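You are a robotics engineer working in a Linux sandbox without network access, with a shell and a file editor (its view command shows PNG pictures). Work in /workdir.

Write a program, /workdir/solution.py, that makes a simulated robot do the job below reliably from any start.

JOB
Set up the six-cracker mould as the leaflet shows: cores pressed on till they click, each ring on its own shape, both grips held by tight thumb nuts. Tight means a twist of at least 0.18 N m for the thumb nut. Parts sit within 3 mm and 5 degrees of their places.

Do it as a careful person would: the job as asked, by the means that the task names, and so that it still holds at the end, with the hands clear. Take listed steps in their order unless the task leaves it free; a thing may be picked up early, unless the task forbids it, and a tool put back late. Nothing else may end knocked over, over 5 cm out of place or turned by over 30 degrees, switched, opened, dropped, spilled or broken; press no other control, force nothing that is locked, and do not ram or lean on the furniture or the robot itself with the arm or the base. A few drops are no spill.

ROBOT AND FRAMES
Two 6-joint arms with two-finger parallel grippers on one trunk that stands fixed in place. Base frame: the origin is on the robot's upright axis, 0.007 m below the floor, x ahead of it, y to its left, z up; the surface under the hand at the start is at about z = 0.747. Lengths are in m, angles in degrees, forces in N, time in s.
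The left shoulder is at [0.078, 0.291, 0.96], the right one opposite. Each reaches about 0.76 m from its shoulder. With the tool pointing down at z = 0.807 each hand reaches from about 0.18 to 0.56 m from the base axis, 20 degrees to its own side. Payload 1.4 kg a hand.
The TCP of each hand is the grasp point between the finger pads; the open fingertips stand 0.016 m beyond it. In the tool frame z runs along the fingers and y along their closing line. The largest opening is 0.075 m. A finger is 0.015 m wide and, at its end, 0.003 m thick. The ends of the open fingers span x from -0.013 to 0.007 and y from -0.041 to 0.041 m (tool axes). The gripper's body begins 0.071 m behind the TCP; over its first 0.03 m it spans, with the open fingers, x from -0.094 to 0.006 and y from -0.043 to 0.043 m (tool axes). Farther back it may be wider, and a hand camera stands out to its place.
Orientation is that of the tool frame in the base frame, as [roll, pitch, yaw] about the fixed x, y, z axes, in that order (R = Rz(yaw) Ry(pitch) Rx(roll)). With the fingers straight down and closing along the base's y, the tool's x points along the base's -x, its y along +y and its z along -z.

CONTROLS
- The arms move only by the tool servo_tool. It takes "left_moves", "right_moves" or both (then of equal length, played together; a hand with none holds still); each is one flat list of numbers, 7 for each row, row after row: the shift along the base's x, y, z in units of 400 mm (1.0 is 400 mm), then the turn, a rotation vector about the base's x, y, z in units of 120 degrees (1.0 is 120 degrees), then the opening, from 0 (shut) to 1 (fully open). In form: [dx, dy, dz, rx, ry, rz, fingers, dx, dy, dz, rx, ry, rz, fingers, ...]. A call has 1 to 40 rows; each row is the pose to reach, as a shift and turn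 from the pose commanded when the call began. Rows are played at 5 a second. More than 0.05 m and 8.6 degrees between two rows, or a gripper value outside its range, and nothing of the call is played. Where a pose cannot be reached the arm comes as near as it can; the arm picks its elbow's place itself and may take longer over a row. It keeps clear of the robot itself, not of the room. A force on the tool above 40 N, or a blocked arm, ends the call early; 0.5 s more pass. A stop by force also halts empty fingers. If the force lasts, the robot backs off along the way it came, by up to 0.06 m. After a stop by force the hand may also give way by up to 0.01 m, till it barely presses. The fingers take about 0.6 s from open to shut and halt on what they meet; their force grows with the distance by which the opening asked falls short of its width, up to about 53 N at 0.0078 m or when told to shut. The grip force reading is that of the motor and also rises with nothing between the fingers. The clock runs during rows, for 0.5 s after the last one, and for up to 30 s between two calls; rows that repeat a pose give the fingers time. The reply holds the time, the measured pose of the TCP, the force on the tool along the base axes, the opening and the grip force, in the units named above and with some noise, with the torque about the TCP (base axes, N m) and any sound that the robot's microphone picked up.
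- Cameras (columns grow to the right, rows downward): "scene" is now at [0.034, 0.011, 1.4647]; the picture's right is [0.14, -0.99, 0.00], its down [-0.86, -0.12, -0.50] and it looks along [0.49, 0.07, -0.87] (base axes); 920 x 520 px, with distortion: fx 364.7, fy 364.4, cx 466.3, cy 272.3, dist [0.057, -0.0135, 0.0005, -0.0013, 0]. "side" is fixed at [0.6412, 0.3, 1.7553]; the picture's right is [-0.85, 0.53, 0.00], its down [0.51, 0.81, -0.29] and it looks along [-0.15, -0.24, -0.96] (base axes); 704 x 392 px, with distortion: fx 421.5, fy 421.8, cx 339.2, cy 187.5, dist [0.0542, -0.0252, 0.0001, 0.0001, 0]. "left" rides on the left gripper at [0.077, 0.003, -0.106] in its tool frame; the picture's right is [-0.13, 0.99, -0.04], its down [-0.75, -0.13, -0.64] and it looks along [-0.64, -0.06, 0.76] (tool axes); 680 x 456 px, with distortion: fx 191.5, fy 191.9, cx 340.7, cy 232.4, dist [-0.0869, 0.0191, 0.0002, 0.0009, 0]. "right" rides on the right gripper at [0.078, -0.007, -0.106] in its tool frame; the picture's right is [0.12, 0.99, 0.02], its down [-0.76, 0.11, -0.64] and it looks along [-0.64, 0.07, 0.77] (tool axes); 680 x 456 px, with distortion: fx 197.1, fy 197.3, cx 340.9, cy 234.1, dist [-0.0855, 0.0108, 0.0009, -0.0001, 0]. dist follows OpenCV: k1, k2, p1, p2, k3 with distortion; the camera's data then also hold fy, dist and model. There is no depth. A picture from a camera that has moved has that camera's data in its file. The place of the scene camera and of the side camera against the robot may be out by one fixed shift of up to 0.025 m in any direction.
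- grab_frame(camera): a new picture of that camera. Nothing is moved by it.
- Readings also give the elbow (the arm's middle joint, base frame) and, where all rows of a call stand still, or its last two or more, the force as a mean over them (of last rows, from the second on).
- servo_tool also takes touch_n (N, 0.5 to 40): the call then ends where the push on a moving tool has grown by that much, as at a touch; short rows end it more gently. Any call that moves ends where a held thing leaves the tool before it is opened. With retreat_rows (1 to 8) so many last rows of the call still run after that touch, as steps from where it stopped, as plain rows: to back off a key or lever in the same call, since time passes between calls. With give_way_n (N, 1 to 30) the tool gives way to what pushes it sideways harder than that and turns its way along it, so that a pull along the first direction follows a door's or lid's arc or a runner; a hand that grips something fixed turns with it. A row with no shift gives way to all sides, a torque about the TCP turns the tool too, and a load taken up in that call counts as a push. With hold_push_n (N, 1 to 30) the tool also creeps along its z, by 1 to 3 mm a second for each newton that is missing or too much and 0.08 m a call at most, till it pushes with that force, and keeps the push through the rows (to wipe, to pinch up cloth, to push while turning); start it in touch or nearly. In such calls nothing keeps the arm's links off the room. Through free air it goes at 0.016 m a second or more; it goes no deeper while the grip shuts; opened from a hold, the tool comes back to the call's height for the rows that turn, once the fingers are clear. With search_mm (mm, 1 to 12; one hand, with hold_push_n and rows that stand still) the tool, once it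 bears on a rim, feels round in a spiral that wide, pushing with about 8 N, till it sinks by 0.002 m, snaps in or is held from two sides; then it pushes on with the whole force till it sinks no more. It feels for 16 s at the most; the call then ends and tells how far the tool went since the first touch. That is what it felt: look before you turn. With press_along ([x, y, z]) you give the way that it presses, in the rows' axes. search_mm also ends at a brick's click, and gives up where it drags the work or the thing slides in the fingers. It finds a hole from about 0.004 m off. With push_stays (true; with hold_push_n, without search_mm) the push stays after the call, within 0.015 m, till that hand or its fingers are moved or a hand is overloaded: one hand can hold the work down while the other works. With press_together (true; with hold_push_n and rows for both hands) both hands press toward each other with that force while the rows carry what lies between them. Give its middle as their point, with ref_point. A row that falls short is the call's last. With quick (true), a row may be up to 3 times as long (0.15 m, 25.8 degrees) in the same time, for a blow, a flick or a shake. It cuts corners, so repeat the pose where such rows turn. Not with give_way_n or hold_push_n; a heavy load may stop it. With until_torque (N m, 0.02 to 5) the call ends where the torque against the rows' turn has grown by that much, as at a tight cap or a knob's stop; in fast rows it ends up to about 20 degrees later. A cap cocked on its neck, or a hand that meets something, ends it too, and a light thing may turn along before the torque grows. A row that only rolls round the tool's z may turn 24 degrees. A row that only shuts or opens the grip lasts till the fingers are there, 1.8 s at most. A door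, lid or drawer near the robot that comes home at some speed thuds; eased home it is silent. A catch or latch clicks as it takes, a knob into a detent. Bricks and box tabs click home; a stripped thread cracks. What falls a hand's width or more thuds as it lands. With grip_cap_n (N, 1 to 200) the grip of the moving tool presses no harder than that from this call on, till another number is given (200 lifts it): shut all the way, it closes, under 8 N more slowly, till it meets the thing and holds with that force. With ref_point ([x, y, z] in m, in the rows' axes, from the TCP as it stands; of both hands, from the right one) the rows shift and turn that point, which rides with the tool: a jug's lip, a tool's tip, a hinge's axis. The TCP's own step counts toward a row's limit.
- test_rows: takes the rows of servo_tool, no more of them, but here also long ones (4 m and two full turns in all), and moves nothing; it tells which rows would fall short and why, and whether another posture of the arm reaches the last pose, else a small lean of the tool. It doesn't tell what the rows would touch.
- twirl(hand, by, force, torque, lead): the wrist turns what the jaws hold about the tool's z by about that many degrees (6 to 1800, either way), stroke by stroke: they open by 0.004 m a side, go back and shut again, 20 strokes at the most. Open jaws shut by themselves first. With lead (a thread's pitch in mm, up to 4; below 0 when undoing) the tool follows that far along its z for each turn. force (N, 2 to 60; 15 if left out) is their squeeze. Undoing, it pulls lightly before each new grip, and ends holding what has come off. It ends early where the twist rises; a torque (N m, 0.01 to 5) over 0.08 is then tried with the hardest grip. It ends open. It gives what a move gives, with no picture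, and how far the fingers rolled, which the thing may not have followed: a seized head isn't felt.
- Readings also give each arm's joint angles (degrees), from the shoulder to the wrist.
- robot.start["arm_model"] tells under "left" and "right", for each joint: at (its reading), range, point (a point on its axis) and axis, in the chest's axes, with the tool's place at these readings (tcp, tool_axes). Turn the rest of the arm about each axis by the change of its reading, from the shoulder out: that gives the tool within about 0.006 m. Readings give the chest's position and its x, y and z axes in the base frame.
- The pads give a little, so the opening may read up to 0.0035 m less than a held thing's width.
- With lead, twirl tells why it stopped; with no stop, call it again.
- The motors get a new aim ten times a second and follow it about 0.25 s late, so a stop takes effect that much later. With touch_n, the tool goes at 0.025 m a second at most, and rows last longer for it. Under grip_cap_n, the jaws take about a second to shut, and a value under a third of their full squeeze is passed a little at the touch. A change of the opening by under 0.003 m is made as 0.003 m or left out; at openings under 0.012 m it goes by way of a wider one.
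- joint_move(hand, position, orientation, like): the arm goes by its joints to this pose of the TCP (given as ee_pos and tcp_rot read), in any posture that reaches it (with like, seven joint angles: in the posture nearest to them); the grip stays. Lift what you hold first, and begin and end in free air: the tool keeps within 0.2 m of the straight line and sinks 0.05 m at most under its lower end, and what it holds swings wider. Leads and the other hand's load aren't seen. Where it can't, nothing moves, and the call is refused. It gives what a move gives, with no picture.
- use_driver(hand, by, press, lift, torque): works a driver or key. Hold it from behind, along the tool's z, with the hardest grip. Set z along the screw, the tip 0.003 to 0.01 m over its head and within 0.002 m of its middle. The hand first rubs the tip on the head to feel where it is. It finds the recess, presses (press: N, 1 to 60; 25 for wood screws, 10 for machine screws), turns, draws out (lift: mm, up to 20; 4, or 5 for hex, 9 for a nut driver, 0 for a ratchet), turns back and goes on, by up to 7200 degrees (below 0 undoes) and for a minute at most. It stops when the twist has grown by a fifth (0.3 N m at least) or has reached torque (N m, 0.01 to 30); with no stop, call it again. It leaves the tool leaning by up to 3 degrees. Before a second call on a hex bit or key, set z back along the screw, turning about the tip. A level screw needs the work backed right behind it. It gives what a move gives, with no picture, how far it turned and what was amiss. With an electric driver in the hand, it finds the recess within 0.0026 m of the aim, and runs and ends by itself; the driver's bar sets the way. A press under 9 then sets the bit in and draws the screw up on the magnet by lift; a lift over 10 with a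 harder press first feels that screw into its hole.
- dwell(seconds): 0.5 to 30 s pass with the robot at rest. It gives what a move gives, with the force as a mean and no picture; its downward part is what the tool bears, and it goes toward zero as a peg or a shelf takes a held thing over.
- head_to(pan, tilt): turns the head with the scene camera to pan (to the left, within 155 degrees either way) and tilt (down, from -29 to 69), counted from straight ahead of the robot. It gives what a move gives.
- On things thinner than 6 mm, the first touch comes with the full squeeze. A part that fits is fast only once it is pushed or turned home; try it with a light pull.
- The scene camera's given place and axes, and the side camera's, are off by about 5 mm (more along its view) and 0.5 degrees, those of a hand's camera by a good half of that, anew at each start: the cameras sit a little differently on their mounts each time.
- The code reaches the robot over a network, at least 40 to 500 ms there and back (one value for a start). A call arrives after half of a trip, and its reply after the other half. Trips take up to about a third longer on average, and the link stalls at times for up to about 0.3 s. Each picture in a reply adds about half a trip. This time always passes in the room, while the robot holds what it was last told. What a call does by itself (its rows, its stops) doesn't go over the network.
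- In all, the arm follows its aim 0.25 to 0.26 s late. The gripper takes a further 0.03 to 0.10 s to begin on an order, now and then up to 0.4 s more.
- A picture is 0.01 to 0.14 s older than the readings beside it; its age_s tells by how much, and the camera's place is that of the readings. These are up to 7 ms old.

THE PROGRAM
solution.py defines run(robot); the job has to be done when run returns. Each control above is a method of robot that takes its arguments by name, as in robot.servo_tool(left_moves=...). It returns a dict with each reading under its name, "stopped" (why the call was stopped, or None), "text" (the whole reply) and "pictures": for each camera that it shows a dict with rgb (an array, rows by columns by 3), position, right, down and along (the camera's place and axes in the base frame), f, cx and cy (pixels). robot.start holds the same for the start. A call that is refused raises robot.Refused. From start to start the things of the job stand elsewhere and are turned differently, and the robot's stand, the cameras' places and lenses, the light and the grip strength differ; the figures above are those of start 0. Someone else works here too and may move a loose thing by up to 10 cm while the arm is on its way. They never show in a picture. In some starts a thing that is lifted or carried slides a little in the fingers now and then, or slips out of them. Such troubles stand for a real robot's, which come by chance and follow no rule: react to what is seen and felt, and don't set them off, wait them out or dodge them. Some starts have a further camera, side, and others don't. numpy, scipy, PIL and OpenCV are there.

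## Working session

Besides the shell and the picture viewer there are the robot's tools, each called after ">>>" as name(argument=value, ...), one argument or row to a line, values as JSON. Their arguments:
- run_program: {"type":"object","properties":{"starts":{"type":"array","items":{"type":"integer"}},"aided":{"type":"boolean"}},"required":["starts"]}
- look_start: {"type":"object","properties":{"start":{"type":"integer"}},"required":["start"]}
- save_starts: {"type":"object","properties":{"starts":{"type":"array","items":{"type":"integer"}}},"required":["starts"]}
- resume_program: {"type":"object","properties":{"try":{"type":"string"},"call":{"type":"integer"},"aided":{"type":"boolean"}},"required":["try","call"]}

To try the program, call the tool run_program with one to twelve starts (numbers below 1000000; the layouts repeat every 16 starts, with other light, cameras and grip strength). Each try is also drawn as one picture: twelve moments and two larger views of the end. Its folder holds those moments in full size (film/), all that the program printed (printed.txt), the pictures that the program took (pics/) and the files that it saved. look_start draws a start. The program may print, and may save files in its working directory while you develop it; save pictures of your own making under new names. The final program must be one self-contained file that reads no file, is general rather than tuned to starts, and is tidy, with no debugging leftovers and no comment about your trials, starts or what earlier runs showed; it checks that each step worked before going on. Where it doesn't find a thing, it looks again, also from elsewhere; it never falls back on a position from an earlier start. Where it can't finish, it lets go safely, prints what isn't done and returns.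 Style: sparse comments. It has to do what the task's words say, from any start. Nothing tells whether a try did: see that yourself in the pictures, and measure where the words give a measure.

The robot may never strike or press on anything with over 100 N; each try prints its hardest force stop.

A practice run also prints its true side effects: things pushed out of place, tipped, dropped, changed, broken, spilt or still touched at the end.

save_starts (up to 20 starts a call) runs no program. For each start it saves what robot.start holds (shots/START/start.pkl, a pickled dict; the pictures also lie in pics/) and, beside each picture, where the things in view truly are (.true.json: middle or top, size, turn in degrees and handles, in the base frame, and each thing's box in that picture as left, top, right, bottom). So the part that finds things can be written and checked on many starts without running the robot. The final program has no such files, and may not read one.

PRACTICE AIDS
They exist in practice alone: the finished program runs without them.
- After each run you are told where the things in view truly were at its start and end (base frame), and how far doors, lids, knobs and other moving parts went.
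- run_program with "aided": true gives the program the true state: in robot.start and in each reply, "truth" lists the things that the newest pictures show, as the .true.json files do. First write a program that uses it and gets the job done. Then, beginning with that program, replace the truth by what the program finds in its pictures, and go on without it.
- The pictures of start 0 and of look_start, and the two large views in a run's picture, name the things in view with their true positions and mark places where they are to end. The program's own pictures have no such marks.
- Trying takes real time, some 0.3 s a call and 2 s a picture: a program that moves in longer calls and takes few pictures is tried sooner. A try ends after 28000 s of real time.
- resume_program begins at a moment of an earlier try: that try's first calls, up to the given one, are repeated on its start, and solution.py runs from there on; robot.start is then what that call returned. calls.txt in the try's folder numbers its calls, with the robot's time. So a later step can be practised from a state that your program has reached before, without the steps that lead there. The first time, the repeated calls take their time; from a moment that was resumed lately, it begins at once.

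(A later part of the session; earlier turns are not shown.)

```bash
cd /workdir && cat dev/src/e_calib.py dev/src/f_bench.py
```

```text
# ---------------------------------------------------------------- self-calibration on the plate

FINGER_TIP = np.array([0.0039, 0.0011, 0.0147])
ARM_MEAN = rad(np.r_[np.zeros(12), 0.09, 0, 0, 0, 0.04, 0, 0, 0, 0, 0.2, 0, 0])
ARM_SIGMA = np.r_[rad([1, 0.7, 0.7, 3, 3, 3]), [0.003] * 3, rad([0.35] * 3), rad([0.1, 0.02, 0.02, 0.05, 0.1, 0.1]),
                  rad([0.001, 0.02, 0.05, 0.2, 0.15, 0.001])]


def finger_tips(gap):
    return (FINGER_TIP + [0, gap / 2, 0]) * [[1, -1, 1], [1, 1, 1]]


def find_finger_tips(views, gap):
    """Pixels of the two open finger tips: they are what stays dark in all the views."""
    view, found = views[0], []
    for tip, root in zip(finger_tips(gap), finger_tips(gap + 0.008) - [0.004, 0, 0.033]):
        a, b = view.project(apply(view.tool, [tip, root]))
        unit = (a - b) / norm(a - b) * view.focal[0] / 200
        along, across = np.arange(-22, 16, 0.2), np.arange(-20, 20, 0.2)
        grid = a + along[:, None, None] * unit + across[:, None] * [-unit[1], unit[0]]
        patch = np.percentile([v.sample(v.rgb, grid)[..., 1] for v in views], 70, axis=0)
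        dark = patch < (np.percentile(patch[:40], 15) + np.median(patch[-50:])) / 2
        labels = cv2.connectedComponents(dark.astype(np.uint8))[1]
        finger = labels == np.bincount(labels[0], dark[0], 2).argmax()
        end = np.nonzero(finger.any(1))[0].max()
        if not 15 <= end < len(along) - 5:
            return None
        found.append(grid[end, int(round(np.nonzero(finger[end - 15:end + 1])[1].mean()))])
    return np.array(found)


class Sighting:
    """The plate as a hand's camera saw it, and the joint readings at that time."""

    def __init__(self, arm, shot, view, fit):
        self.arm, self.q, self.drive = arm, shot[1], shot[2]
        self.seen = inv(view.T) @ fit.T
        axes = np.kron(np.eye(2), view.T[:3, :3])
        lever = np.eye(6)
        lever[:3, 3:] = -np.cross(np.eye(3), self.seen[:3, 3])
        spread = np.linalg.inv(6 * axes.T @ fit.information @ axes + 1e-3 * np.eye(6))
        self.weight = np.linalg.inv(np.linalg.cholesky(spread + lever @ np.diag([5e-4] * 3 + [2e-3] * 3) ** 2 @ lever.T))

    def miss(self, plate, k):
        camera = self.arm.true_pose(self.q, self.drive) @ self.arm.camera_mount
        return self.weight @ difference(inv(camera) @ plate, pose(k * self.seen[:3, 3], self.seen[:3, :3]))


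def calibrate(sightings, tips, plate):
    """Fits the errors of the arms and their cameras; returns the plate's pose and the scale of the parts."""
    arms = list({s.arm: None for s in sightings})

    def misses(x, arm):
        arm.errors = x[5:].reshape(len(arms), -1)[arms.index(arm)]
        rows = [s.miss(pose(x[:3], rot_z(x[3])), x[4]) for s in sightings if s.arm is arm]
        if arm in tips:
            lens, gap, pixels = tips[arm]
            rows.append((lens.project(apply(lens.T @ inv(arm.camera_mount), finger_tips(gap))) - pixels).ravel() / 0.5)
        return np.concatenate(rows)

    x = np.r_[plate[:3, 3], yaw_of(plate), 1.0, np.tile(ARM_MEAN, len(arms))]
    mean, stiffness = x.copy(), np.diag(np.r_[[0.1] * 5, np.tile(ARM_SIGMA, len(arms))] ** -2.0)
    for softness in (1000, 30, 8, 3, 3, 3):
        A, b = stiffness.copy(), stiffness @ (x - mean)
        for i, arm in enumerate(arms):
            own = np.r_[:5, 5 + i * len(ARM_SIGMA) + np.arange(len(ARM_SIGMA))]
            miss = misses(x, arm)
            J = np.stack([misses(x + 1e-6 * d, arm) - miss for d in np.eye(len(x))[own]], 1) / 1e-6
            weight = 1 / (1 + (miss / softness) ** 2)
            A[np.ix_(own, own)] += J.T @ (J * weight[:, None])
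            b[own] += J.T @ (weight * miss)
        x = x - np.linalg.solve(A, b)
    if max(np.median(abs(misses(x, arm))) for arm in arms) > 2:
        raise Trouble("the hands' cameras disagree with the joints")
    return pose(x[:3], rot_z(x[3])), x[4]


# ---------------------------------------------------------------- what lies where

MAP_CELL, MAP_SIZE = 0.0015, 700


class Bench:
    """The plate, the board under it and the loose parts, as last seen."""

    def __init__(self, plate, k):
        self.plate, self.k, self.parts, self.phantoms = plate, k, [], []
        self.board, self.board_half = plate @ pose(k * np.array([-0.1, 0, PLATE_FOOT])), k * np.array([0.185, 0.275])
        self.steps, self.draw = leaflet_steps(k), 0.0
        self.corner, self.clutter = self.board[:3, 3] - MAP_CELL * MAP_SIZE / 2, None

    @property
    def seats(self):
        return [seat for step in self.steps for seat in step]

    @property
    def loose(self):
        return [part for part in self.parts if part.seat is None]

    @property
    def table(self):
        return self.board[2, 3] - self.k * BOARD_THICKNESS

    def move_plate(self, T):
        self.plate = pose([*T[:2, 3], self.plate[2, 3]], rot_z(yaw_of(T)))
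        for seat in self.seats:
            if seat.part:
                seat.part.T = self.plate @ seat.place

    def inset(self, X):
        """How far inside the board's edge these points are."""
        return (self.board_half - abs(apply(inv(self.board), X)[..., :2])).min(-1)

    def over_plate(self, X, margin=0.0):
        return (abs(apply(inv(self.plate), X)[..., :2]) < self.k * np.array([0.085, 0.16]) + margin).all(-1)

    def in_lane(self, X, part):
        """Whether this part, at these points, would be in the way when the plate is drawn up and shoves the grips ahead."""
        x, y, _ = np.moveaxis(apply(inv(self.plate), X), -1, 0)
        margin = part.half_width + (0.005 if part.kind in SIDES else 0.02)
        return (self.draw > 0) & (abs(y) < 0.16 * self.k + margin) & (-x < 0.085 * self.k + self.draw + 0.06 + margin)

    def on_brink(self, part):
        """Whether a part lies at the board's near edge or on the strip of table before it."""
        return apply(inv(self.board), part.middle)[0] < 0.003 - self.board_half[0]

    def level(self, X):
        return np.where(self.inset(X) < 0, self.table, self.board[2, 3])

    def board_corners(self, margin=0.0):
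        return apply(self.board, [(*(self.board_half + margin) * s, 0) for s in ((1, 1), (-1, 1), (-1, -1), (1, -1))])

    def solids(self, but=None):
        return [(plate_shape(self.k), self.plate)] + [(p.shape, p.T) for p in self.parts if p is not but]

    def landmarks(self):
        """What shows where the plate is: its bare pads, and the rings and grips that sit on it."""
        rings, grips = self.steps[1:3]
        shape = [pad for pad, seat in zip(pad_tops(self.k), rings) if not seat.done]
        return shape + [seat.part.body.moved(seat.place[:3, 3]) for seat in rings + grips if seat.done]

    def fit_plate(self, view, sigma, reaches, start=None):
        others = [(p.shape, p.T) for p in self.parts if not (p.seat and p.seat.done) or p.kind in ("core", "nut")]
        fit = Fit([view], self.landmarks(), self.plate if start is None else start, sigma, others, reaches)
        snap(view, [(self.landmarks(), fit.T)], f'plate {fit.count} {fit.merit:.2f}')  # dev
        return fit

    def track_plate(self, view):
        """Finds the plate again near where it was."""
        poses = [self.plate @ pose(R=rot_z(a)) for a in rad(np.arange(-12, 13, 2))]
        start = search([view], self.landmarks(), poses, 0.04)[0][1]
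        fit = self.fit_plate(view, [0.01, 0.01, 1e-5, 1e-5, 1e-5, 0.05], (3, 2, 2), start)
        if fit.merit < 0.25:
            fit = find_plate(view, self.plate[2, 3], self.k, 0.15)
        if not fit:
            raise Trouble("the plate is not to be seen")
        note('plate', mm(difference(fit.T, self.plate)), round(fit.merit, 2))  # dev
        self.move_plate(fit.T)

    def learn_colours(self, views):
        """Sets a camera's white by the grey plate, and its other colours by the things found so far."""
        def pixels(X):
            return np.vstack([v.sample(v.rgb, v.project(X))[v.sees(v.project(X))] for v in views])

        def field(xs, ys, z):
            return pixels(apply(self.plate, self.k * np.array(list(itertools.product(xs, ys, [z])))))

        def hue(rgb):
            return np.median(chroma(rgb, palette.white), 0)

        palette = views[0].palette
        grey = field(np.linspace(-0.07, 0.07, 9), (-0.12, -0.039, 0.039, 0.12), PLATE_TOP)
        palette.white = np.median((grey + 1) / (grey.mean(1, keepdims=True) + 1), 0).astype(np.float32)
        board = hue(field(np.linspace(-0.26, -0.11, 16), np.linspace(-0.22, 0.22, 30), PLATE_FOOT))
        around = field(np.linspace(-0.35, 0.2, 40), np.linspace(-0.35, 0.35, 40), PLATE_FOOT)
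        table = hue(around[chroma(around, palette.white).sum(1) < -0.35])
        palette.colours.update(board=np.array([0.85 * board, 1.15 * board]), table=np.array([0.8 * table, 1.3 * table]),
                               brown=board + [(0.28, -0.05), (0.6, 0.1)])
        for colour in ("brown", *SIDES):
            rgb = [np.zeros((0, 3))]
            for view, part in itertools.product(views, [p for p in self.parts if p.body.colour == colour]):
                X, out, _ = outline(view, part.shape, part.T, self.solids(part))
                X = X - 0.004 * out / norm(out, axis=1, keepdims=True)
                at = view.project(apply(part.T, X if part.body.wall else np.vstack([X, X / 2])))
                rgb.append(view.sample(view.rgb, at)[view.sees(at)])
            rgb = np.vstack(rgb)
            if len(rgb) > 30:
                purity = chroma(rgb, palette.white) @ (np.mean(COLOURS[colour], 0) - np.mean(COLOURS["board"], 0))
                rgb = rgb[purity > np.percentile(purity, 30 if colour in SIDES else 10)]
                shades = [hue(third) for third in np.array_split(rgb[np.argsort(rgb.sum(1))], 3)]
                pads = [field((x - 0.012, x + 0.012), (y - 0.012, y + 0.012), 0) for c, x, y in PAD_PLACES if c == colour]
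                palette.colours[colour] = np.array(shades + [hue(np.vstack(pads))] if pads else [1.2 * shades[0]] + shades)
        palette.update()
        for view in views:
            view.repaint()

    def find_board(self, view):
        """Finds where the table begins on each side of the plate."""
        bounds = []
        for axis, sign, start, span in ((0, 1, 0.05, (-0.24, 0.24)), (0, -1, 0.18, (-0.24, 0.24)),
                                        (1, 1, 0.2, (-0.22, 0.06)), (1, -1, 0.2, (-0.22, 0.06))):
            steps = sign * np.arange(start, start + 0.22, 0.002)
            grid = np.full((len(steps), 50, 3), self.k * PLATE_FOOT)
            grid[..., axis], grid[..., 1 - axis] = steps[:, None], np.linspace(*span, 50)
            at = view.project(apply(self.plate, grid))
            table = (view.sample(view.likeness("table"), at) * view.sees(at)).sum(1) / (view.sees(at).sum(1) + 1)
            bounds.append(steps[np.argmax(table > 0.5 * table.max())])
        bounds = np.reshape(bounds, (2, 2))
        self.board, self.board_half = self.plate @ pose([*bounds.mean(1), self.k * PLATE_FOOT]), (bounds[:, 0] - bounds[:, 1]) / 2
        self.fit_board(view, 0.03)

    def fit_board(self, view, size_sigma=1e-5):
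        """Fits the board's rectangle to where it borders on the table."""
        view.maps["wood"] = 1 - view.likeness("table")
        T, half = self.board, self.board_half
        for reach in (9, 6, 3, 2):
            shape = [Prism("wood", 4, 2 * half[0], -self.k * BOARD_THICKNESS, 0, length=2 * half[1])]
            X, at, across = find_edges(view, outline(view, shape, T, self.solids()), T, reach)

            def misses(d):
                moved = apply(T @ pose([*d[:2], 0], rot_z(d[2])), X * [*(1 + d[3:] / half), 1])
                return np.r_[((view.project(moved) - at) * across).sum(1), d[:3] / 0.03, d[3:] / size_sigma]

            d = least_squares(misses, np.zeros(5), loss="soft_l1", f_scale=0.3, x_scale="jac").x
            T, half = T @ pose([*d[:2], 0], rot_z(d[2])), half + d[3:]
        self.board, self.board_half = T, half

    def resting(self, view, part, pixel, R):
        """The pose of a part that rests, turned by R, with its middle at this pixel."""
        height = part.half_height if abs(R[2, 2]) > 0.5 else part.half_width
        level = self.level(view.on_level(pixel, self.board[2, 3] + height)[0])
        return pose(view.on_level(pixel, level + height)[0], R)

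    def rest_sigma(self, part, T, views):
        """How freely a part may lie: flat, unless it is astride the board's edge."""
        astride = self.inset(apply(T, part.body.points)).max() > -0.003 and self.inset(T[:3, 3]) < (0.018 if part.kind in SIDES else 0.005)
        return [0.01, 0.01, 0.004, 0.2, 0.2, 0.5] if astride else [0.01, 0.01, 0.0025 if len(views) > 1 else 0.0004, 0.003, 0.003, 0.5]

    def match(self, views, part, pixel, radius):
        """The best fit of a part near this pixel of the first view."""
        others = self.solids(part)
        found = search(views, part.shape, [self.resting(views[0], part, pixel, R) for R in part.attitudes()], radius, others)
        fits = []
        for lying in (False, True):
            for score, T in [f for f in found if (abs(f[1][2, 2]) < 0.5) == lying][:1]:
                if score > 0.2:
                    reaches = (4, 3, 2) if views[0].pixel_size(T[:3, 3]) < 0.0015 else (2, 2)
                    fits.append(Fit(views, part.shape, T, self.rest_sigma(part, T, views), others, reaches))
        return max(fits, key=lambda f: f.merit, default=None)

    def align(self, view, point):
        """Shifts the parts round a point together to where this camera sees them, then fits each."""
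        near = [part for part in self.loose if part.T is not None and norm(part.middle - point) < part.body.radius + 0.085]
        shifts = disc(0.012, 0.0015)
        scores = -5 * norm(shifts, axis=1)
        for part in near:
            scores += contrast(view, outline(view, part.shape, part.T, self.solids(part), 4), part.T, shifts, 2.5)[0]
        note('  align', len(near), mm(shifts[scores.argmax()]))  # dev
        for part in near:
            part.T = shifted(part.T, shifts[scores.argmax()])
        for part in near:
            if part.inspected:
                fit = Fit([view], part.shape, part.T, [0.002, 0.002, 1e-4, 1e-3, 1e-3, 0.1], self.solids(part), (3, 2))
                part.T = fit.T if fit.merit > 0.55 else part.T

    def detect(self, view, kind, margin):
        """Fits of this kind of part to all that the known things leave unexplained, the best first."""
        part, fits = Part(kind, self.k, None), []
        free = view.cover(self.board_corners(margin), 0) & (view.blind == 0) & (view.likeness(part.body.colour) > 0.5)
        for shape, T in self.solids():
            free &= ~view.cover(apply(T, shape[0].points), 1)
        for _ in range(3):
            known = len(fits)
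            solid = free.astype(np.uint8)
            if not part.body.wall:
                solid = cv2.morphologyEx(solid, cv2.MORPH_OPEN, np.ones((3, 3), np.uint8))
            for left, top, width, height, area in cv2.connectedComponentsWithStats(solid)[2][1:]:
                pixel = (left + (width - 1) / 2, top + (height - 1) / 2)
                size = view.pixel_size(view.on_level(pixel, self.board[2, 3])[0])
                if area * size ** 2 < 0.2 * part.body.radius * part.half_width:
                    continue
                fit = self.match([view], part, pixel, min(abs(size * max(width, height) / 2 - part.body.radius) + 0.008, 0.07))
                apart = fit and all(norm(fit.T[:3, 3] - other.T[:3, 3]) > 1.6 * part.half_width for other in fits + self.parts)
                if apart and fit.merit > 0.3 and not self.over_plate(fit.T[:3, 3]):
                    fits.append(fit)
                    free &= ~view.mask(apply(fit.T, part.body.points), 1)
                else:
                    free[top:top + height, left:left + width] &= width * height > 2500
            if len(fits) == known:
                break
        return sorted(fits, key=lambda f: -f.merit)

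    def missing(self, kind):
        return COUNTS[kind] - sum(part.kind == kind for part in self.parts)

    def add_missing(self, view, margin, least=0.3):
        for kind in COUNTS:
            for fit in self.detect(view, kind, margin) if self.missing(kind) else []:
                doubted = any(norm(fit.T[:3, 3] - place) < 0.015 for place in self.phantoms)
                if fit.merit > (0.6 if doubted else least) and self.missing(kind):
                    self.parts.append(Part(kind, self.k, fit.T))
                    self.parts[-1].merit = fit.merit  # dev

    def survey(self, view):
        """Finds the loose parts anew. What a hand has seen from near by stands unless this picture tells otherwise."""
        before, self.parts = self.loose, [part for part in self.parts if part.seat]
        self.add_missing(view, 0.07)
        self.add_missing(view, 0.16, 0.45)
        found = self.loose
        for old, new in sorted(itertools.product(before, found), key=lambda pair: norm(pair[0].middle - pair[1].middle)):
            if old in before and new in found and old.kind == new.kind and norm(old.middle - new.middle) < 0.013:
                before.remove(old)
                found.remove(new)
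                self.parts[self.parts.index(new)] = old
                old.inspected &= not old.lying
                if not old.verified or not old.inspected:
                    old.T = new.T
        for old in before:
            old.inspected = old.kind != "core"
            if self.missing(old.kind):
                self.parts.append(old)

    def map_clutter(self, view):
        """What is not bare table counts as low where it lies beside the board, and as tall where it is large and behind it."""
        X = np.dstack([np.moveaxis(np.indices((MAP_SIZE, MAP_SIZE)), 0, -1) * MAP_CELL + self.corner[:2],
                       np.full((MAP_SIZE, MAP_SIZE), self.table)])
        known = view.cover(self.board_corners(0.004), 1)
        for shape, T in self.solids():
            known |= view.mask(apply(T, shape[0].points), 3)
        taken = (view.sample(np.maximum(view.likeness("table"), known), view.project(X)) < 0.5).astype(np.uint8)
        depth = apply(inv(self.board), X)[..., 0] / self.board_half[0]
        remote = self.inset(X) < -0.035
        for part in self.loose:
            remote &= norm((X - part.middle)[..., :2], axis=-1) > part.body.radius + 0.025
        low = (cv2.morphologyEx(taken, cv2.MORPH_OPEN, np.ones((5, 5))) > 0) & (depth > -1)
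        tall = (cv2.morphologyEx(taken, cv2.MORPH_OPEN, np.ones((25, 25))) > 0) & (depth > 0.7)
        trunk = (X[..., 0] < 0.17) & (abs(X[..., 1]) < 0.37)
        self.clutter = self.table + np.select([tall, trunk, low, remote & (depth > -1)], [0.3, 0.16, 0.045, 0.025])

    def relief(self, but=None):
        """The height of the highest thing over each cell of the map."""
        bodies = [self.board_corners()] + [part.points for part in self.parts if part is not but]
        bodies += [apply(self.plate, prism.points) for prism in plate_shape(self.k) + plate_fittings(self.k)]
        heights = np.zeros((MAP_SIZE, MAP_SIZE))
        for X in sorted(bodies, key=lambda X: X[:, 2].max()):
            hull = cv2.convexHull(((X - self.corner)[:, 1::-1] / MAP_CELL).round().astype(np.int32))
            cv2.fillConvexPoly(heights, hull, round(X[:, 2].max(), 3))
        return np.maximum(heights, self.clutter)
```

```bash
cd /workdir && cat dev/src/g_plan.py dev/src/h_cell.py
```

```text
# ---------------------------------------------------------------- choosing grasps and places

LEANS = rad(np.arange(0, 51, 5))
AZIMUTHS = rad(np.arange(0, 360, 15))
PLAY = np.array([0.010, 0.0065, 0.004])
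Move = namedtuple("Move", "cost arm part lean pick place seat", defaults=[None] * 6)
NO_MOVE = Move(np.inf)


def cheapest(moves):
    return min(moves, key=lambda move: move.cost, default=NO_MOVE)


def hand_points(arm, opening):
    """Points on the hand, each with the room it needs below and beside it."""
    rows = []
    for back in (0, 0.004, 0.008, 0.013, 0.019, 0.027, 0.037, 0.05, 0.065, 0.085):
        rear, outer = -0.004 - 0.66 * back, opening / 2 + 0.003 + 0.26 * back
        for x, y in ((0.007, opening / 2), (rear, opening / 2), (0.007, outer), (rear / 2, outer), (rear, outer)):
            rows += [(x, side * y, 0.015 - back, 0.04 * back, 0) for side in (-1, 1)]
    rows += [(x, y, -0.071, 0.005, 0.008) for x in (-0.094, -0.07, 0.006) for y in np.linspace(-0.043, 0.043, 5)]
    rows += [(x, y, -0.1, 0.005, 0.008) for x in (-0.094, 0.006) for y in (-0.043, 0, 0.043)]
    for lens in (arm.mount[:3, 3], (0.075, 0, -0.114)):
        rows += [(*lens, 0.015, 0.011), (*lens, 0.008, 0.018)]
    return np.array(rows + [(*-TOOL, 0.055, 0.045)])


def tip_drop(lean):
    """How far the finger tips reach below the pinch."""
    return 0.007 * np.cos(lean) + 0.006 * abs(np.sin(lean))


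class Room:
    """For any point over the bench, how far it is sideways from the nearest thing that reaches its height."""

    def __init__(self, bench, but=None):
        heights = bench.relief(but)
        self.corner, self.levels = bench.corner, np.unique(heights[::2, ::2])
        cells = [cv2.distanceTransform((heights <= z).astype(np.uint8), cv2.DIST_L2, 5) for z in (0, *self.levels)]
        self.fields = (np.minimum(cells, 200) - 0.5) * MAP_CELL

    def free(self, X, below=0.0):
        i, j = np.moveaxis(np.clip((X - self.corner)[..., :2] / MAP_CELL + 0.5, 0, MAP_SIZE - 1).astype(int), -1, 0)
        return self.fields[np.searchsorted(self.levels, X[..., 2] - below), i, j]

    def clearance(self, T, points):
        X = points[:, :3] @ np.swapaxes(T[..., :3, :3], -1, -2) + T[..., None, :3, 3]
        return (self.free(X, points[:, 3]) - points[:, 4]).min(-1)

    def rate(self, arm, T, width):
        """The cost of each hand pose round something of this width, infinite where it won't do, and the opening to use."""
        spare, openings = np.asarray(arm.spare(T)), np.clip(width + 2 * PLAY, 0, FULL_GAP)
        costs, reached = np.full(spare.shape + PLAY.shape, np.inf), spare > rad(1.5)
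        for i, opening in enumerate(openings):
            room = np.minimum(self.clearance(T[reached], hand_points(arm, opening)), PLAY[i])
            costs[..., i][reached] = np.where(room > 0, 3 * (1 - room / PLAY[0]) ** 4, np.inf)
        return costs.min(-1) + 2 * np.maximum(1 - spare / rad(14), 0) ** 2, openings[costs.argmin(-1)]


def lean_cost(lean):
    return ((lean - rad(20)) / rad(30)) ** 2


def grasps(part, T, leans):
    """Hand poses, by lean and azimuth, that take a part at pose T. A lying one is first taken towards its lower end."""
    leans = np.reshape(leans, (-1, 1))
    if abs(T[2, 2]) >= 0.5:
        level = T if T[2, 2] > 0 else T @ pose(R=rot_x(np.pi))
        return level @ hand_pose(part.pinch, part.azimuths, leans)
    lift = np.maximum(tip_drop(leans) + 0.0012 - part.half_width, 0)[..., None]
    return hand_pose(T[:3, 3] + 0.002 * T[:3, 2] + lift * UP, angle_of(T[:, 2]) + np.array([np.pi, 0]), leans)


class Planner:
    """The ways to move one part, as things lie now."""

    def __init__(self, bench, hands, part):
        self.bench, self.hands, self.part, self.room = bench, hands, part, Room(bench, part)
        xs, ys = (np.arange(-half + 0.024, half - 0.02, 0.016) for half in bench.board_half)
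        spots = apply(bench.board, list(itertools.product(xs, ys, [0])))
        around = np.minimum(self.room.free(spots + 0.003 * UP), bench.inset(spots)) - part.half_width
        good = (around > 0.011) & ~bench.in_lane(spots, part) & (norm((spots - part.middle)[:, :2], axis=1) > 0.02 * (part.failures > 0))
        self.spots = spots[good]
        self.spot_costs = 2 * np.maximum(1 - around[good] / 0.045, 0) ** 2 + norm(self.spots - part.middle, axis=1)
        self.whim = np.random.default_rng(part.failures)

    def rate(self, arm, T):
        """After failures some chance enters, so that another way gets tried."""
        costs = self.room.rate(arm, T, 2 * self.part.half_width)[0]
        return costs + 0.5 * min(self.part.failures, 3) * self.whim.random(costs.shape)

    def best_by_lean(self, arm, T, leans):
        poses = grasps(self.part, T, leans)
        ahead = poses[..., 1, 1] * np.cos(arm.bearing(T[:3, 3])) - poses[..., 0, 1] * np.sin(arm.bearing(T[:3, 3]))
        costs = self.rate(arm, poses) + 0.3 * (1 - ahead)
        return costs.min(1), poses[np.arange(len(poses)), costs.argmin(1)]

    def seatings(self, seats):
        """For each arm and lean, the best way into one of the seats, as yet without a pick."""
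        for arm in self.hands:
            ways = [(*self.best_by_lean(arm, self.bench.plate @ seat.place, LEANS), seat) for seat in seats]
            for i, lean in enumerate(LEANS):
                move = cheapest(Move(costs[i] + lean_cost(lean), arm, self.part, lean, None, places[i], seat) for costs, places, seat in ways)
                if move.cost < np.inf:
                    yield move

    def to_seat(self, seats):
        moves = []
        for move in self.seatings(seats):
            (cost,), (pick,) = self.best_by_lean(move.arm, self.part.T, move.lean)
            moves.append(move._replace(cost=move.cost + cost, pick=pick))
        return cheapest(moves)

    def spot_poses(self, lean, lying):
        height = max(tip_drop(lean) + 0.0012, self.part.half_width) if lying else self.part.half_height + self.part.pinch[2]
        return hand_pose(self.spots[:, None] + height * UP, AZIMUTHS, lean)

    def handiness(self, seats):
        """For each spot and azimuth, the cost of bringing the upright part from there into a seat."""
        seatings = sorted(self.seatings(seats), key=lambda move: move.cost)
        takers = [move for arm in self.hands for move in [m for m in seatings if m.arm is arm][:2]]
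        takers = takers or [Move(0, arm, lean=rad(40)) for arm in self.hands]
        costs = np.min([move.cost + self.rate(move.arm, self.spot_poses(move.lean, False)) for move in takers], 0)
        return np.min([np.roll(costs, int(round(a / AZIMUTHS[1])), 1) for a in self.part.azimuths], 0)

    def best_spot(self, arm, lean, lying, later=0):
        poses = self.spot_poses(lean, lying)
        costs = self.rate(arm, poses) + later + self.spot_costs[:, None]
        if self.part.kind == "grip":
            axis = self.spots[:, None, None] + np.linspace(-0.055, 0.055, 7)[:, None] * [[heading(a)] for a in AZIMUTHS]
            costs[np.minimum(self.room.free(axis + 0.003 * UP), self.bench.inset(axis)).min(-1) < 0.024] = np.inf
        return (costs.min(), poses.reshape(-1, 4, 4)[costs.argmin()]) if costs.size else (np.inf, None)

    def to_spot(self, seats):
        """A move to a free spot on the board that leaves the part upright, or a step nearer to that."""
        later = np.minimum(self.handiness(seats), 8)
        if self.part.lying:
            return cheapest(move for arm in self.hands for move in self.uprightings(arm, later))
        moves = []
        for arm in self.hands:
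            leans = LEANS[[0, 2, 4, 6, 8, 9, 10]] if self.part.upright else rad([45, 50])
            for lean, cost, pick in zip(leans, *self.best_by_lean(arm, self.part.T, leans)):
                if cost < np.inf:
                    more, place = self.best_spot(arm, lean, False, later) if self.part.upright else self.best_spot(arm, rad(-25), True)
                    moves.append(Move(cost + more + lean_cost(lean), arm, self.part, lean, pick, place))
        return cheapest(moves)

    def put_aside(self, arm):
        """Where to put down a part that is in the hand, so that it stands if that can be had."""
        axis = arm.hold[:3, 2]
        lean = np.arctan2(-axis[0], -axis[2])
        lying = not rad(-35) < lean < rad(55)
        cost, place = self.best_spot(arm, np.clip(wrap(lean + np.pi / 2, np.pi) if lying else lean, rad(-35), rad(50)), lying)
        return place if cost < np.inf else None

    def stroke(self, point):
        """The arm, lean and run of azimuths that turn a nut at this point farthest clockwise in one grip."""
        ways = []
        for arm, lean in itertools.product(self.hands, LEANS):
            azimuths = arm.bearing(point) + rad(np.arange(77, -78, -7))
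            free = np.r_[False, self.rate(arm, hand_pose(point, azimuths, lean)) < 1.6 + 0.5 * self.part.failures, False]
            for first, last in np.nonzero(np.diff(free))[0].reshape(-1, 2):
                ways.append((last - first - 12 * abs(lean - rad(10)), arm, lean, azimuths[first:last]))
        if max([len(way[3]) for way in ways], default=0) < 6:
            raise Trouble("there is no room to turn a nut")
        return max(ways, key=lambda way: way[0])[1:]

    def uprightings(self, arm, later):
        """The hand swings a lying part most of the way up and it rocks the rest; failing that, it is first turned round."""
        leans = np.arange(-40, 56, 5)
        picks = grasps(self.part, self.part.T, rad(leans))
        stand = functools.cache(lambda lean: self.best_spot(arm, rad(lean), False, later))
        steep = functools.cache(lambda: np.min([self.rate(hand, self.spot_poses(rad(45), True)) for hand in self.hands], 0))
        for (i, flipped), cost in np.ndenumerate(self.rate(arm, picks)):
            if cost == np.inf:
                continue
            move = Move(cost, arm, self.part, rad(leans[i]), picks[i, flipped])
            for rest in (0, 5, 10, 15):
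                lean = leans[i] + (90 - rest) * (1 if flipped else -1)
                if -40 <= lean <= 50:
                    yield move._replace(cost=cost + stand(lean)[0] + (rest / 14) ** 2, place=stand(lean)[1])
            if leans[i] in (-20, 0, 15, 30):
                more, place = self.best_spot(arm, move.lean, True, np.roll(steep(), flipped * len(AZIMUTHS) // 2, 1))
                yield move._replace(cost=5 + later.min(initial=8) + cost + more + lean_cost(move.lean) / 4, place=place)


# ---------------------------------------------------------------- looking and getting about

# Reach, bearing off the plate, height, azimuth, lean and roll of the views in which a hand gets to know its errors.
CALIBRATION_VIEWS = [
    (0.50, 0, 0.15, 0, 35, 0), (0.58, 0, 0.12, 0, 45, 0), (0.50, 18, 0.11, -50, 30, 20), (0.44, 12, 0.10, -30, 15, 0),
    (0.38, 25, 0.10, -45, 5, 0), (0.36, 0, 0.17, 0, 35, 0), (0.42, -12, 0.10, 30, 15, 0), (0.50, -14, 0.11, 45, 30, -20),
    (0.53, 0, 0.09, 0, 20, 25), (0.44, 0, 0.08, 0, 0, 0), (0.38, -10, 0.08, 75, -5, 0), (0.52, 5, 0.08, -10, 15, -25)]
WORK_HEIGHT = 0.775
CUBE = np.array(list(itertools.product((-1, 1), repeat=3)))
TRUNK = CUBE * [0.125, 0.36, 0.05] + [0, 0, 0.845]


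class Cell:
    """The robot at the bench: what it sees and how it gets about."""

    def __init__(self, robot):
        self.robot, self.arms = robot, [Arm(robot, "left"), Arm(robot, "right")]
        self.palette, self.head_error = Palette(), np.eye(4)
        self.bench, self.hands, self.centre = None, [], np.array([0.6, 0, WORK_HEIGHT])

    def route(self, arm, goal):
        """Swings to these joint angles, lifted at the shoulder as little as clears everything."""
        ways = [np.array([arm.q, goal]) - [0, lift, 0, 0, 0, 0] for lift in rad([0, 2, 4, 7, 10, 14, 19, 25])]
        blocked = [0]
        if self.bench and arm in self.hands:
            room, points = Room(self.bench, arm.held), hand_points(arm, max(arm.gap, arm.opening))
            if arm.held:
                load = apply(arm.hold, np.vstack([arm.held.bulk * [share, share, 1] for share in (0.2, 0.6, 1)]))
                points = np.vstack([points, np.pad(load, ((0, 0), (0, 2)))])
            poses = np.array([[arm.true_pose(q) for q in np.linspace(*way, 30)] for way in ways])
            blocked = (room.clearance(poses, points + [0, 0, 0, 0.018, 0.012]) < 0).sum(1)
        way = ways[np.argmin(blocked)]
        arm.swing(*(way if way is not ways[0] else []), goal)

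    def park(self, arm):
        outward = np.clip(rad(30) - arm.side * arm.bearing(self.centre), 0, rad(50))
        q = np.r_[-outward, rad([-15, 90, 65, 0, 0])]
        if abs(arm.q - q).max() > rad(4):
            self.route(arm, q)

    def approach(self, arm, T, height=0.0, lift=0.0, alone=True):
        """Brings the hand to some height over a pose, and higher still by a lift at the shoulder."""
        for other in self.arms:
            if alone and other is not arm:
                self.park(other)
        self.route(arm, arm.above(arm.solve(T), height) - [0, lift, 0, 0, 0, 0])

    def overview(self):
        for arm in self.arms:
            self.park(arm)
        picture = self.robot.grab_frame(camera="scene")["pictures"]["scene"]
        view = View(picture, self.head_error @ camera_pose(picture), self.palette)
        view.hide(TRUNK, 2)
        for arm in self.arms:
            tool, _, joints = chain(arm.side, arm.q)
            joints = [arm.root - 0.03 * UP, *joints[1:5], apply(tool, PALM.mean(0))]
            for ends in zip(joints, joints[1:]):
                view.hide(np.vstack([end + 0.042 * CUBE for end in ends]), 2)
        return view

    def face_plate(self):
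        for pan in (None, 0, 35, -35):
            if pan is not None:
                self.robot.head_to(pan=pan, tilt=50)
            view = self.overview()
            fit = find_plate(view, WORK_HEIGHT, 1, 0.15)
            if fit:
                self.centre = view.on_level(view.project(fit.T[:3, 3]), WORK_HEIGHT)[0]
                self.robot.head_to(pan=float(deg(angle_of(self.centre))), tilt=55)
                return
        raise Trouble("the plate is not to be seen")

    def tour(self, arm):
        """Pictures of the plate from many postures."""
        shots = []
        for reach, off, height, azimuth, lean, roll in CALIBRATION_VIEWS:
            bearing = arm.bearing(self.centre) - arm.side * rad(off)
            place = (arm.root + min(reach, arm.distance(self.centre) - 0.02) * heading(bearing)) * [1, 1, 0]
            T = hand_pose(place + (WORK_HEIGHT + height) * UP, bearing - arm.side * rad(azimuth), rad(lean), arm.side * rad(roll))
            if arm.spare(T) > rad(1):
                self.approach(arm, T)
                shots.append(arm.shoot())
        return shots

    def get_bearings(self):
        """Calibrates the arms and the cameras on the plate and finds the parts."""
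        self.face_plate()
        self.hands = [arm for arm in self.arms if arm.distance(self.centre) < 0.8]
        shots, sightings, tips, plate = {arm: self.tour(arm) for arm in self.hands}, [], {}, None
        for arm in self.hands:
            views = [arm.view(*shot) for shot in shots[arm]]
            pixels = find_finger_tips(views, arm.gap)
            if pixels is not None:
                tips[arm] = (views[0], arm.gap, pixels)
            for shot, view in zip(shots[arm], views):
                fit = find_plate(view, WORK_HEIGHT, 1, 1)
                if fit:
                    sightings.append(Sighting(arm, shot, view, Fit([view], pad_tops(1), fit.T, [1] * 6, reaches=(2, 2))))
                    plate = fit.T
            note('calibration', arm.name, len(views), sum(s.arm is arm for s in sightings), arm in tips)  # dev
            if sum(s.arm is arm for s in sightings) < 5:
                raise Trouble(f"the {arm.name} hand does not find the plate")
        bench = Bench(*calibrate(sightings, tips, plate))
        view = self.overview()
        fit = find_plate(view, bench.plate[2, 3], bench.k, 0.15)
        if not fit:
            raise Trouble("the plate is not to be seen")
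        level = pose(fit.T[:3, 3], rot_z(yaw_of(fit.T)))
        error = bench.plate @ inv(Fit([view], pad_tops(bench.k), level, [0.03] * 3 + [1e-4, 1e-4, 0.1], reaches=(2, 2)).T)
        self.head_error, view.T = error @ self.head_error, error @ view.T
        for _ in range(2):
            bench.learn_colours([view])
            bench.find_board(view)
            bench.parts = []
            bench.survey(view)
        for arm in self.hands:
            bench.learn_colours([arm.view(*shot) for shot in shots[arm]])
        bench.map_clutter(view)
        self.bench = bench

    def survey(self):
        view = self.overview()
        self.bench.track_plate(view)
        self.bench.fit_board(view)
        self.bench.survey(view)
        snap(view, [(p.shape, p.T) for p in self.bench.loose], 'survey', 200)  # dev
        audit(self)  # dev

    def look_at(self, arm, point, side=None, height=0.055):
        """A picture of a point from near by: low down, and from along the line of this azimuth if one is given."""
        leans = rad([0, 10, 20, 30, 40, 50])[:, None]
        poses = hand_pose(point + height * UP, AZIMUTHS, leans)
        costs = Room(self.bench).rate(arm, poses, FULL_GAP)[0] + lean_cost(leans - rad(15)) - 0.3 * np.cos(AZIMUTHS - arm.bearing(point))
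        if side is not None:
            costs += 6 * np.sin(AZIMUTHS - side) ** 2
        if costs.min() == np.inf:
            raise Trouble("a place cannot be looked at")
        arm.opening = FULL_GAP
        self.approach(arm, poses.reshape(-1, 4, 4)[costs.argmin()])
        return arm.look()

    def nearest_hand(self, point):
        return min(self.hands, key=lambda arm: abs(arm.distance(point) - 0.4))

    def sweep(self):
        """The hands look over the board for what the head does not find."""
        bench = self.bench
        for y, x in itertools.product((0.7, 0, -0.7), (-0.7, 0.3)):
            if any(bench.missing(kind) for kind in COUNTS):
                point = apply(bench.board, [*bench.board_half * (x, y), 0])
                arm = self.nearest_hand(point)
                point += (np.clip(arm.distance(point), 0.24, 0.58) - arm.distance(point)) * heading(arm.bearing(point))
                view = self.look_at(arm, point, height=0.14)
                bench.add_missing(view, 0.1, 0.55)
                snap(view, [(p.shape, p.T) for p in bench.loose], 'sweep', 220)  # dev

    def locate(self, part, views, radius):
        """Fits a loose part to a hand's pictures of it."""
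        fit = self.bench.match(views, part, views[0].project(part.middle), radius)
        for view in views: snap(view, [(part.shape, fit.T if fit else part.T)], f'{part.kind} {fit.merit if fit else 0:.2f}')  # dev
        if not fit or fit.merit < 0.3:
            self.bench.parts.remove(part)
            self.bench.phantoms.append(part.middle)
            raise Trouble(f"a {part.kind} is not where it was seen")
        note('  locate', part.kind, mm(fit.T[:3, 3] - part.middle), 'tilt %.0f merit %.2f' % (deg(tilt_of(fit.T)), fit.merit))  # dev
        part.T, part.verified = fit.T, True

    def inspect(self, core):
        """Tells from two sides whether a core stands or lies, and at which end its hole is."""
        arm = self.nearest_hand(core.middle)
        views = [self.look_at(arm, core.middle, angle_of(core.T[:, 2]) + np.pi / 2 if core.lying else arm.bearing(core.middle) + np.pi / 4)]
        self.bench.align(views[0], core.middle)
        views.append(self.look_at(arm, core.middle, azimuth_of(arm.tool) + np.pi / 2))
        self.locate(core, views, 0.008)
        if hole_darkness(views[0], core)[1] < 0.65 > hole_darkness(views[1], core)[1] and core.lying:
            views = [self.look_at(arm, core.middle, angle_of(core.T[:, 2]), 0.04), *views]
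            self.locate(core, views, 0.003)
        end, squareness, darkness = max((hole_darkness(view, core) for view in views), key=lambda found: found[1])
        note('  hole', arm.name, 'lying' if core.lying else 'standing', 'cos %.2f dark %.2f' % (squareness, darkness))  # dev
        if (darkness > 0.12) == (end > 0):
            core.T = core.T @ pose(R=rot_x(np.pi))
        core.inspected = True
```

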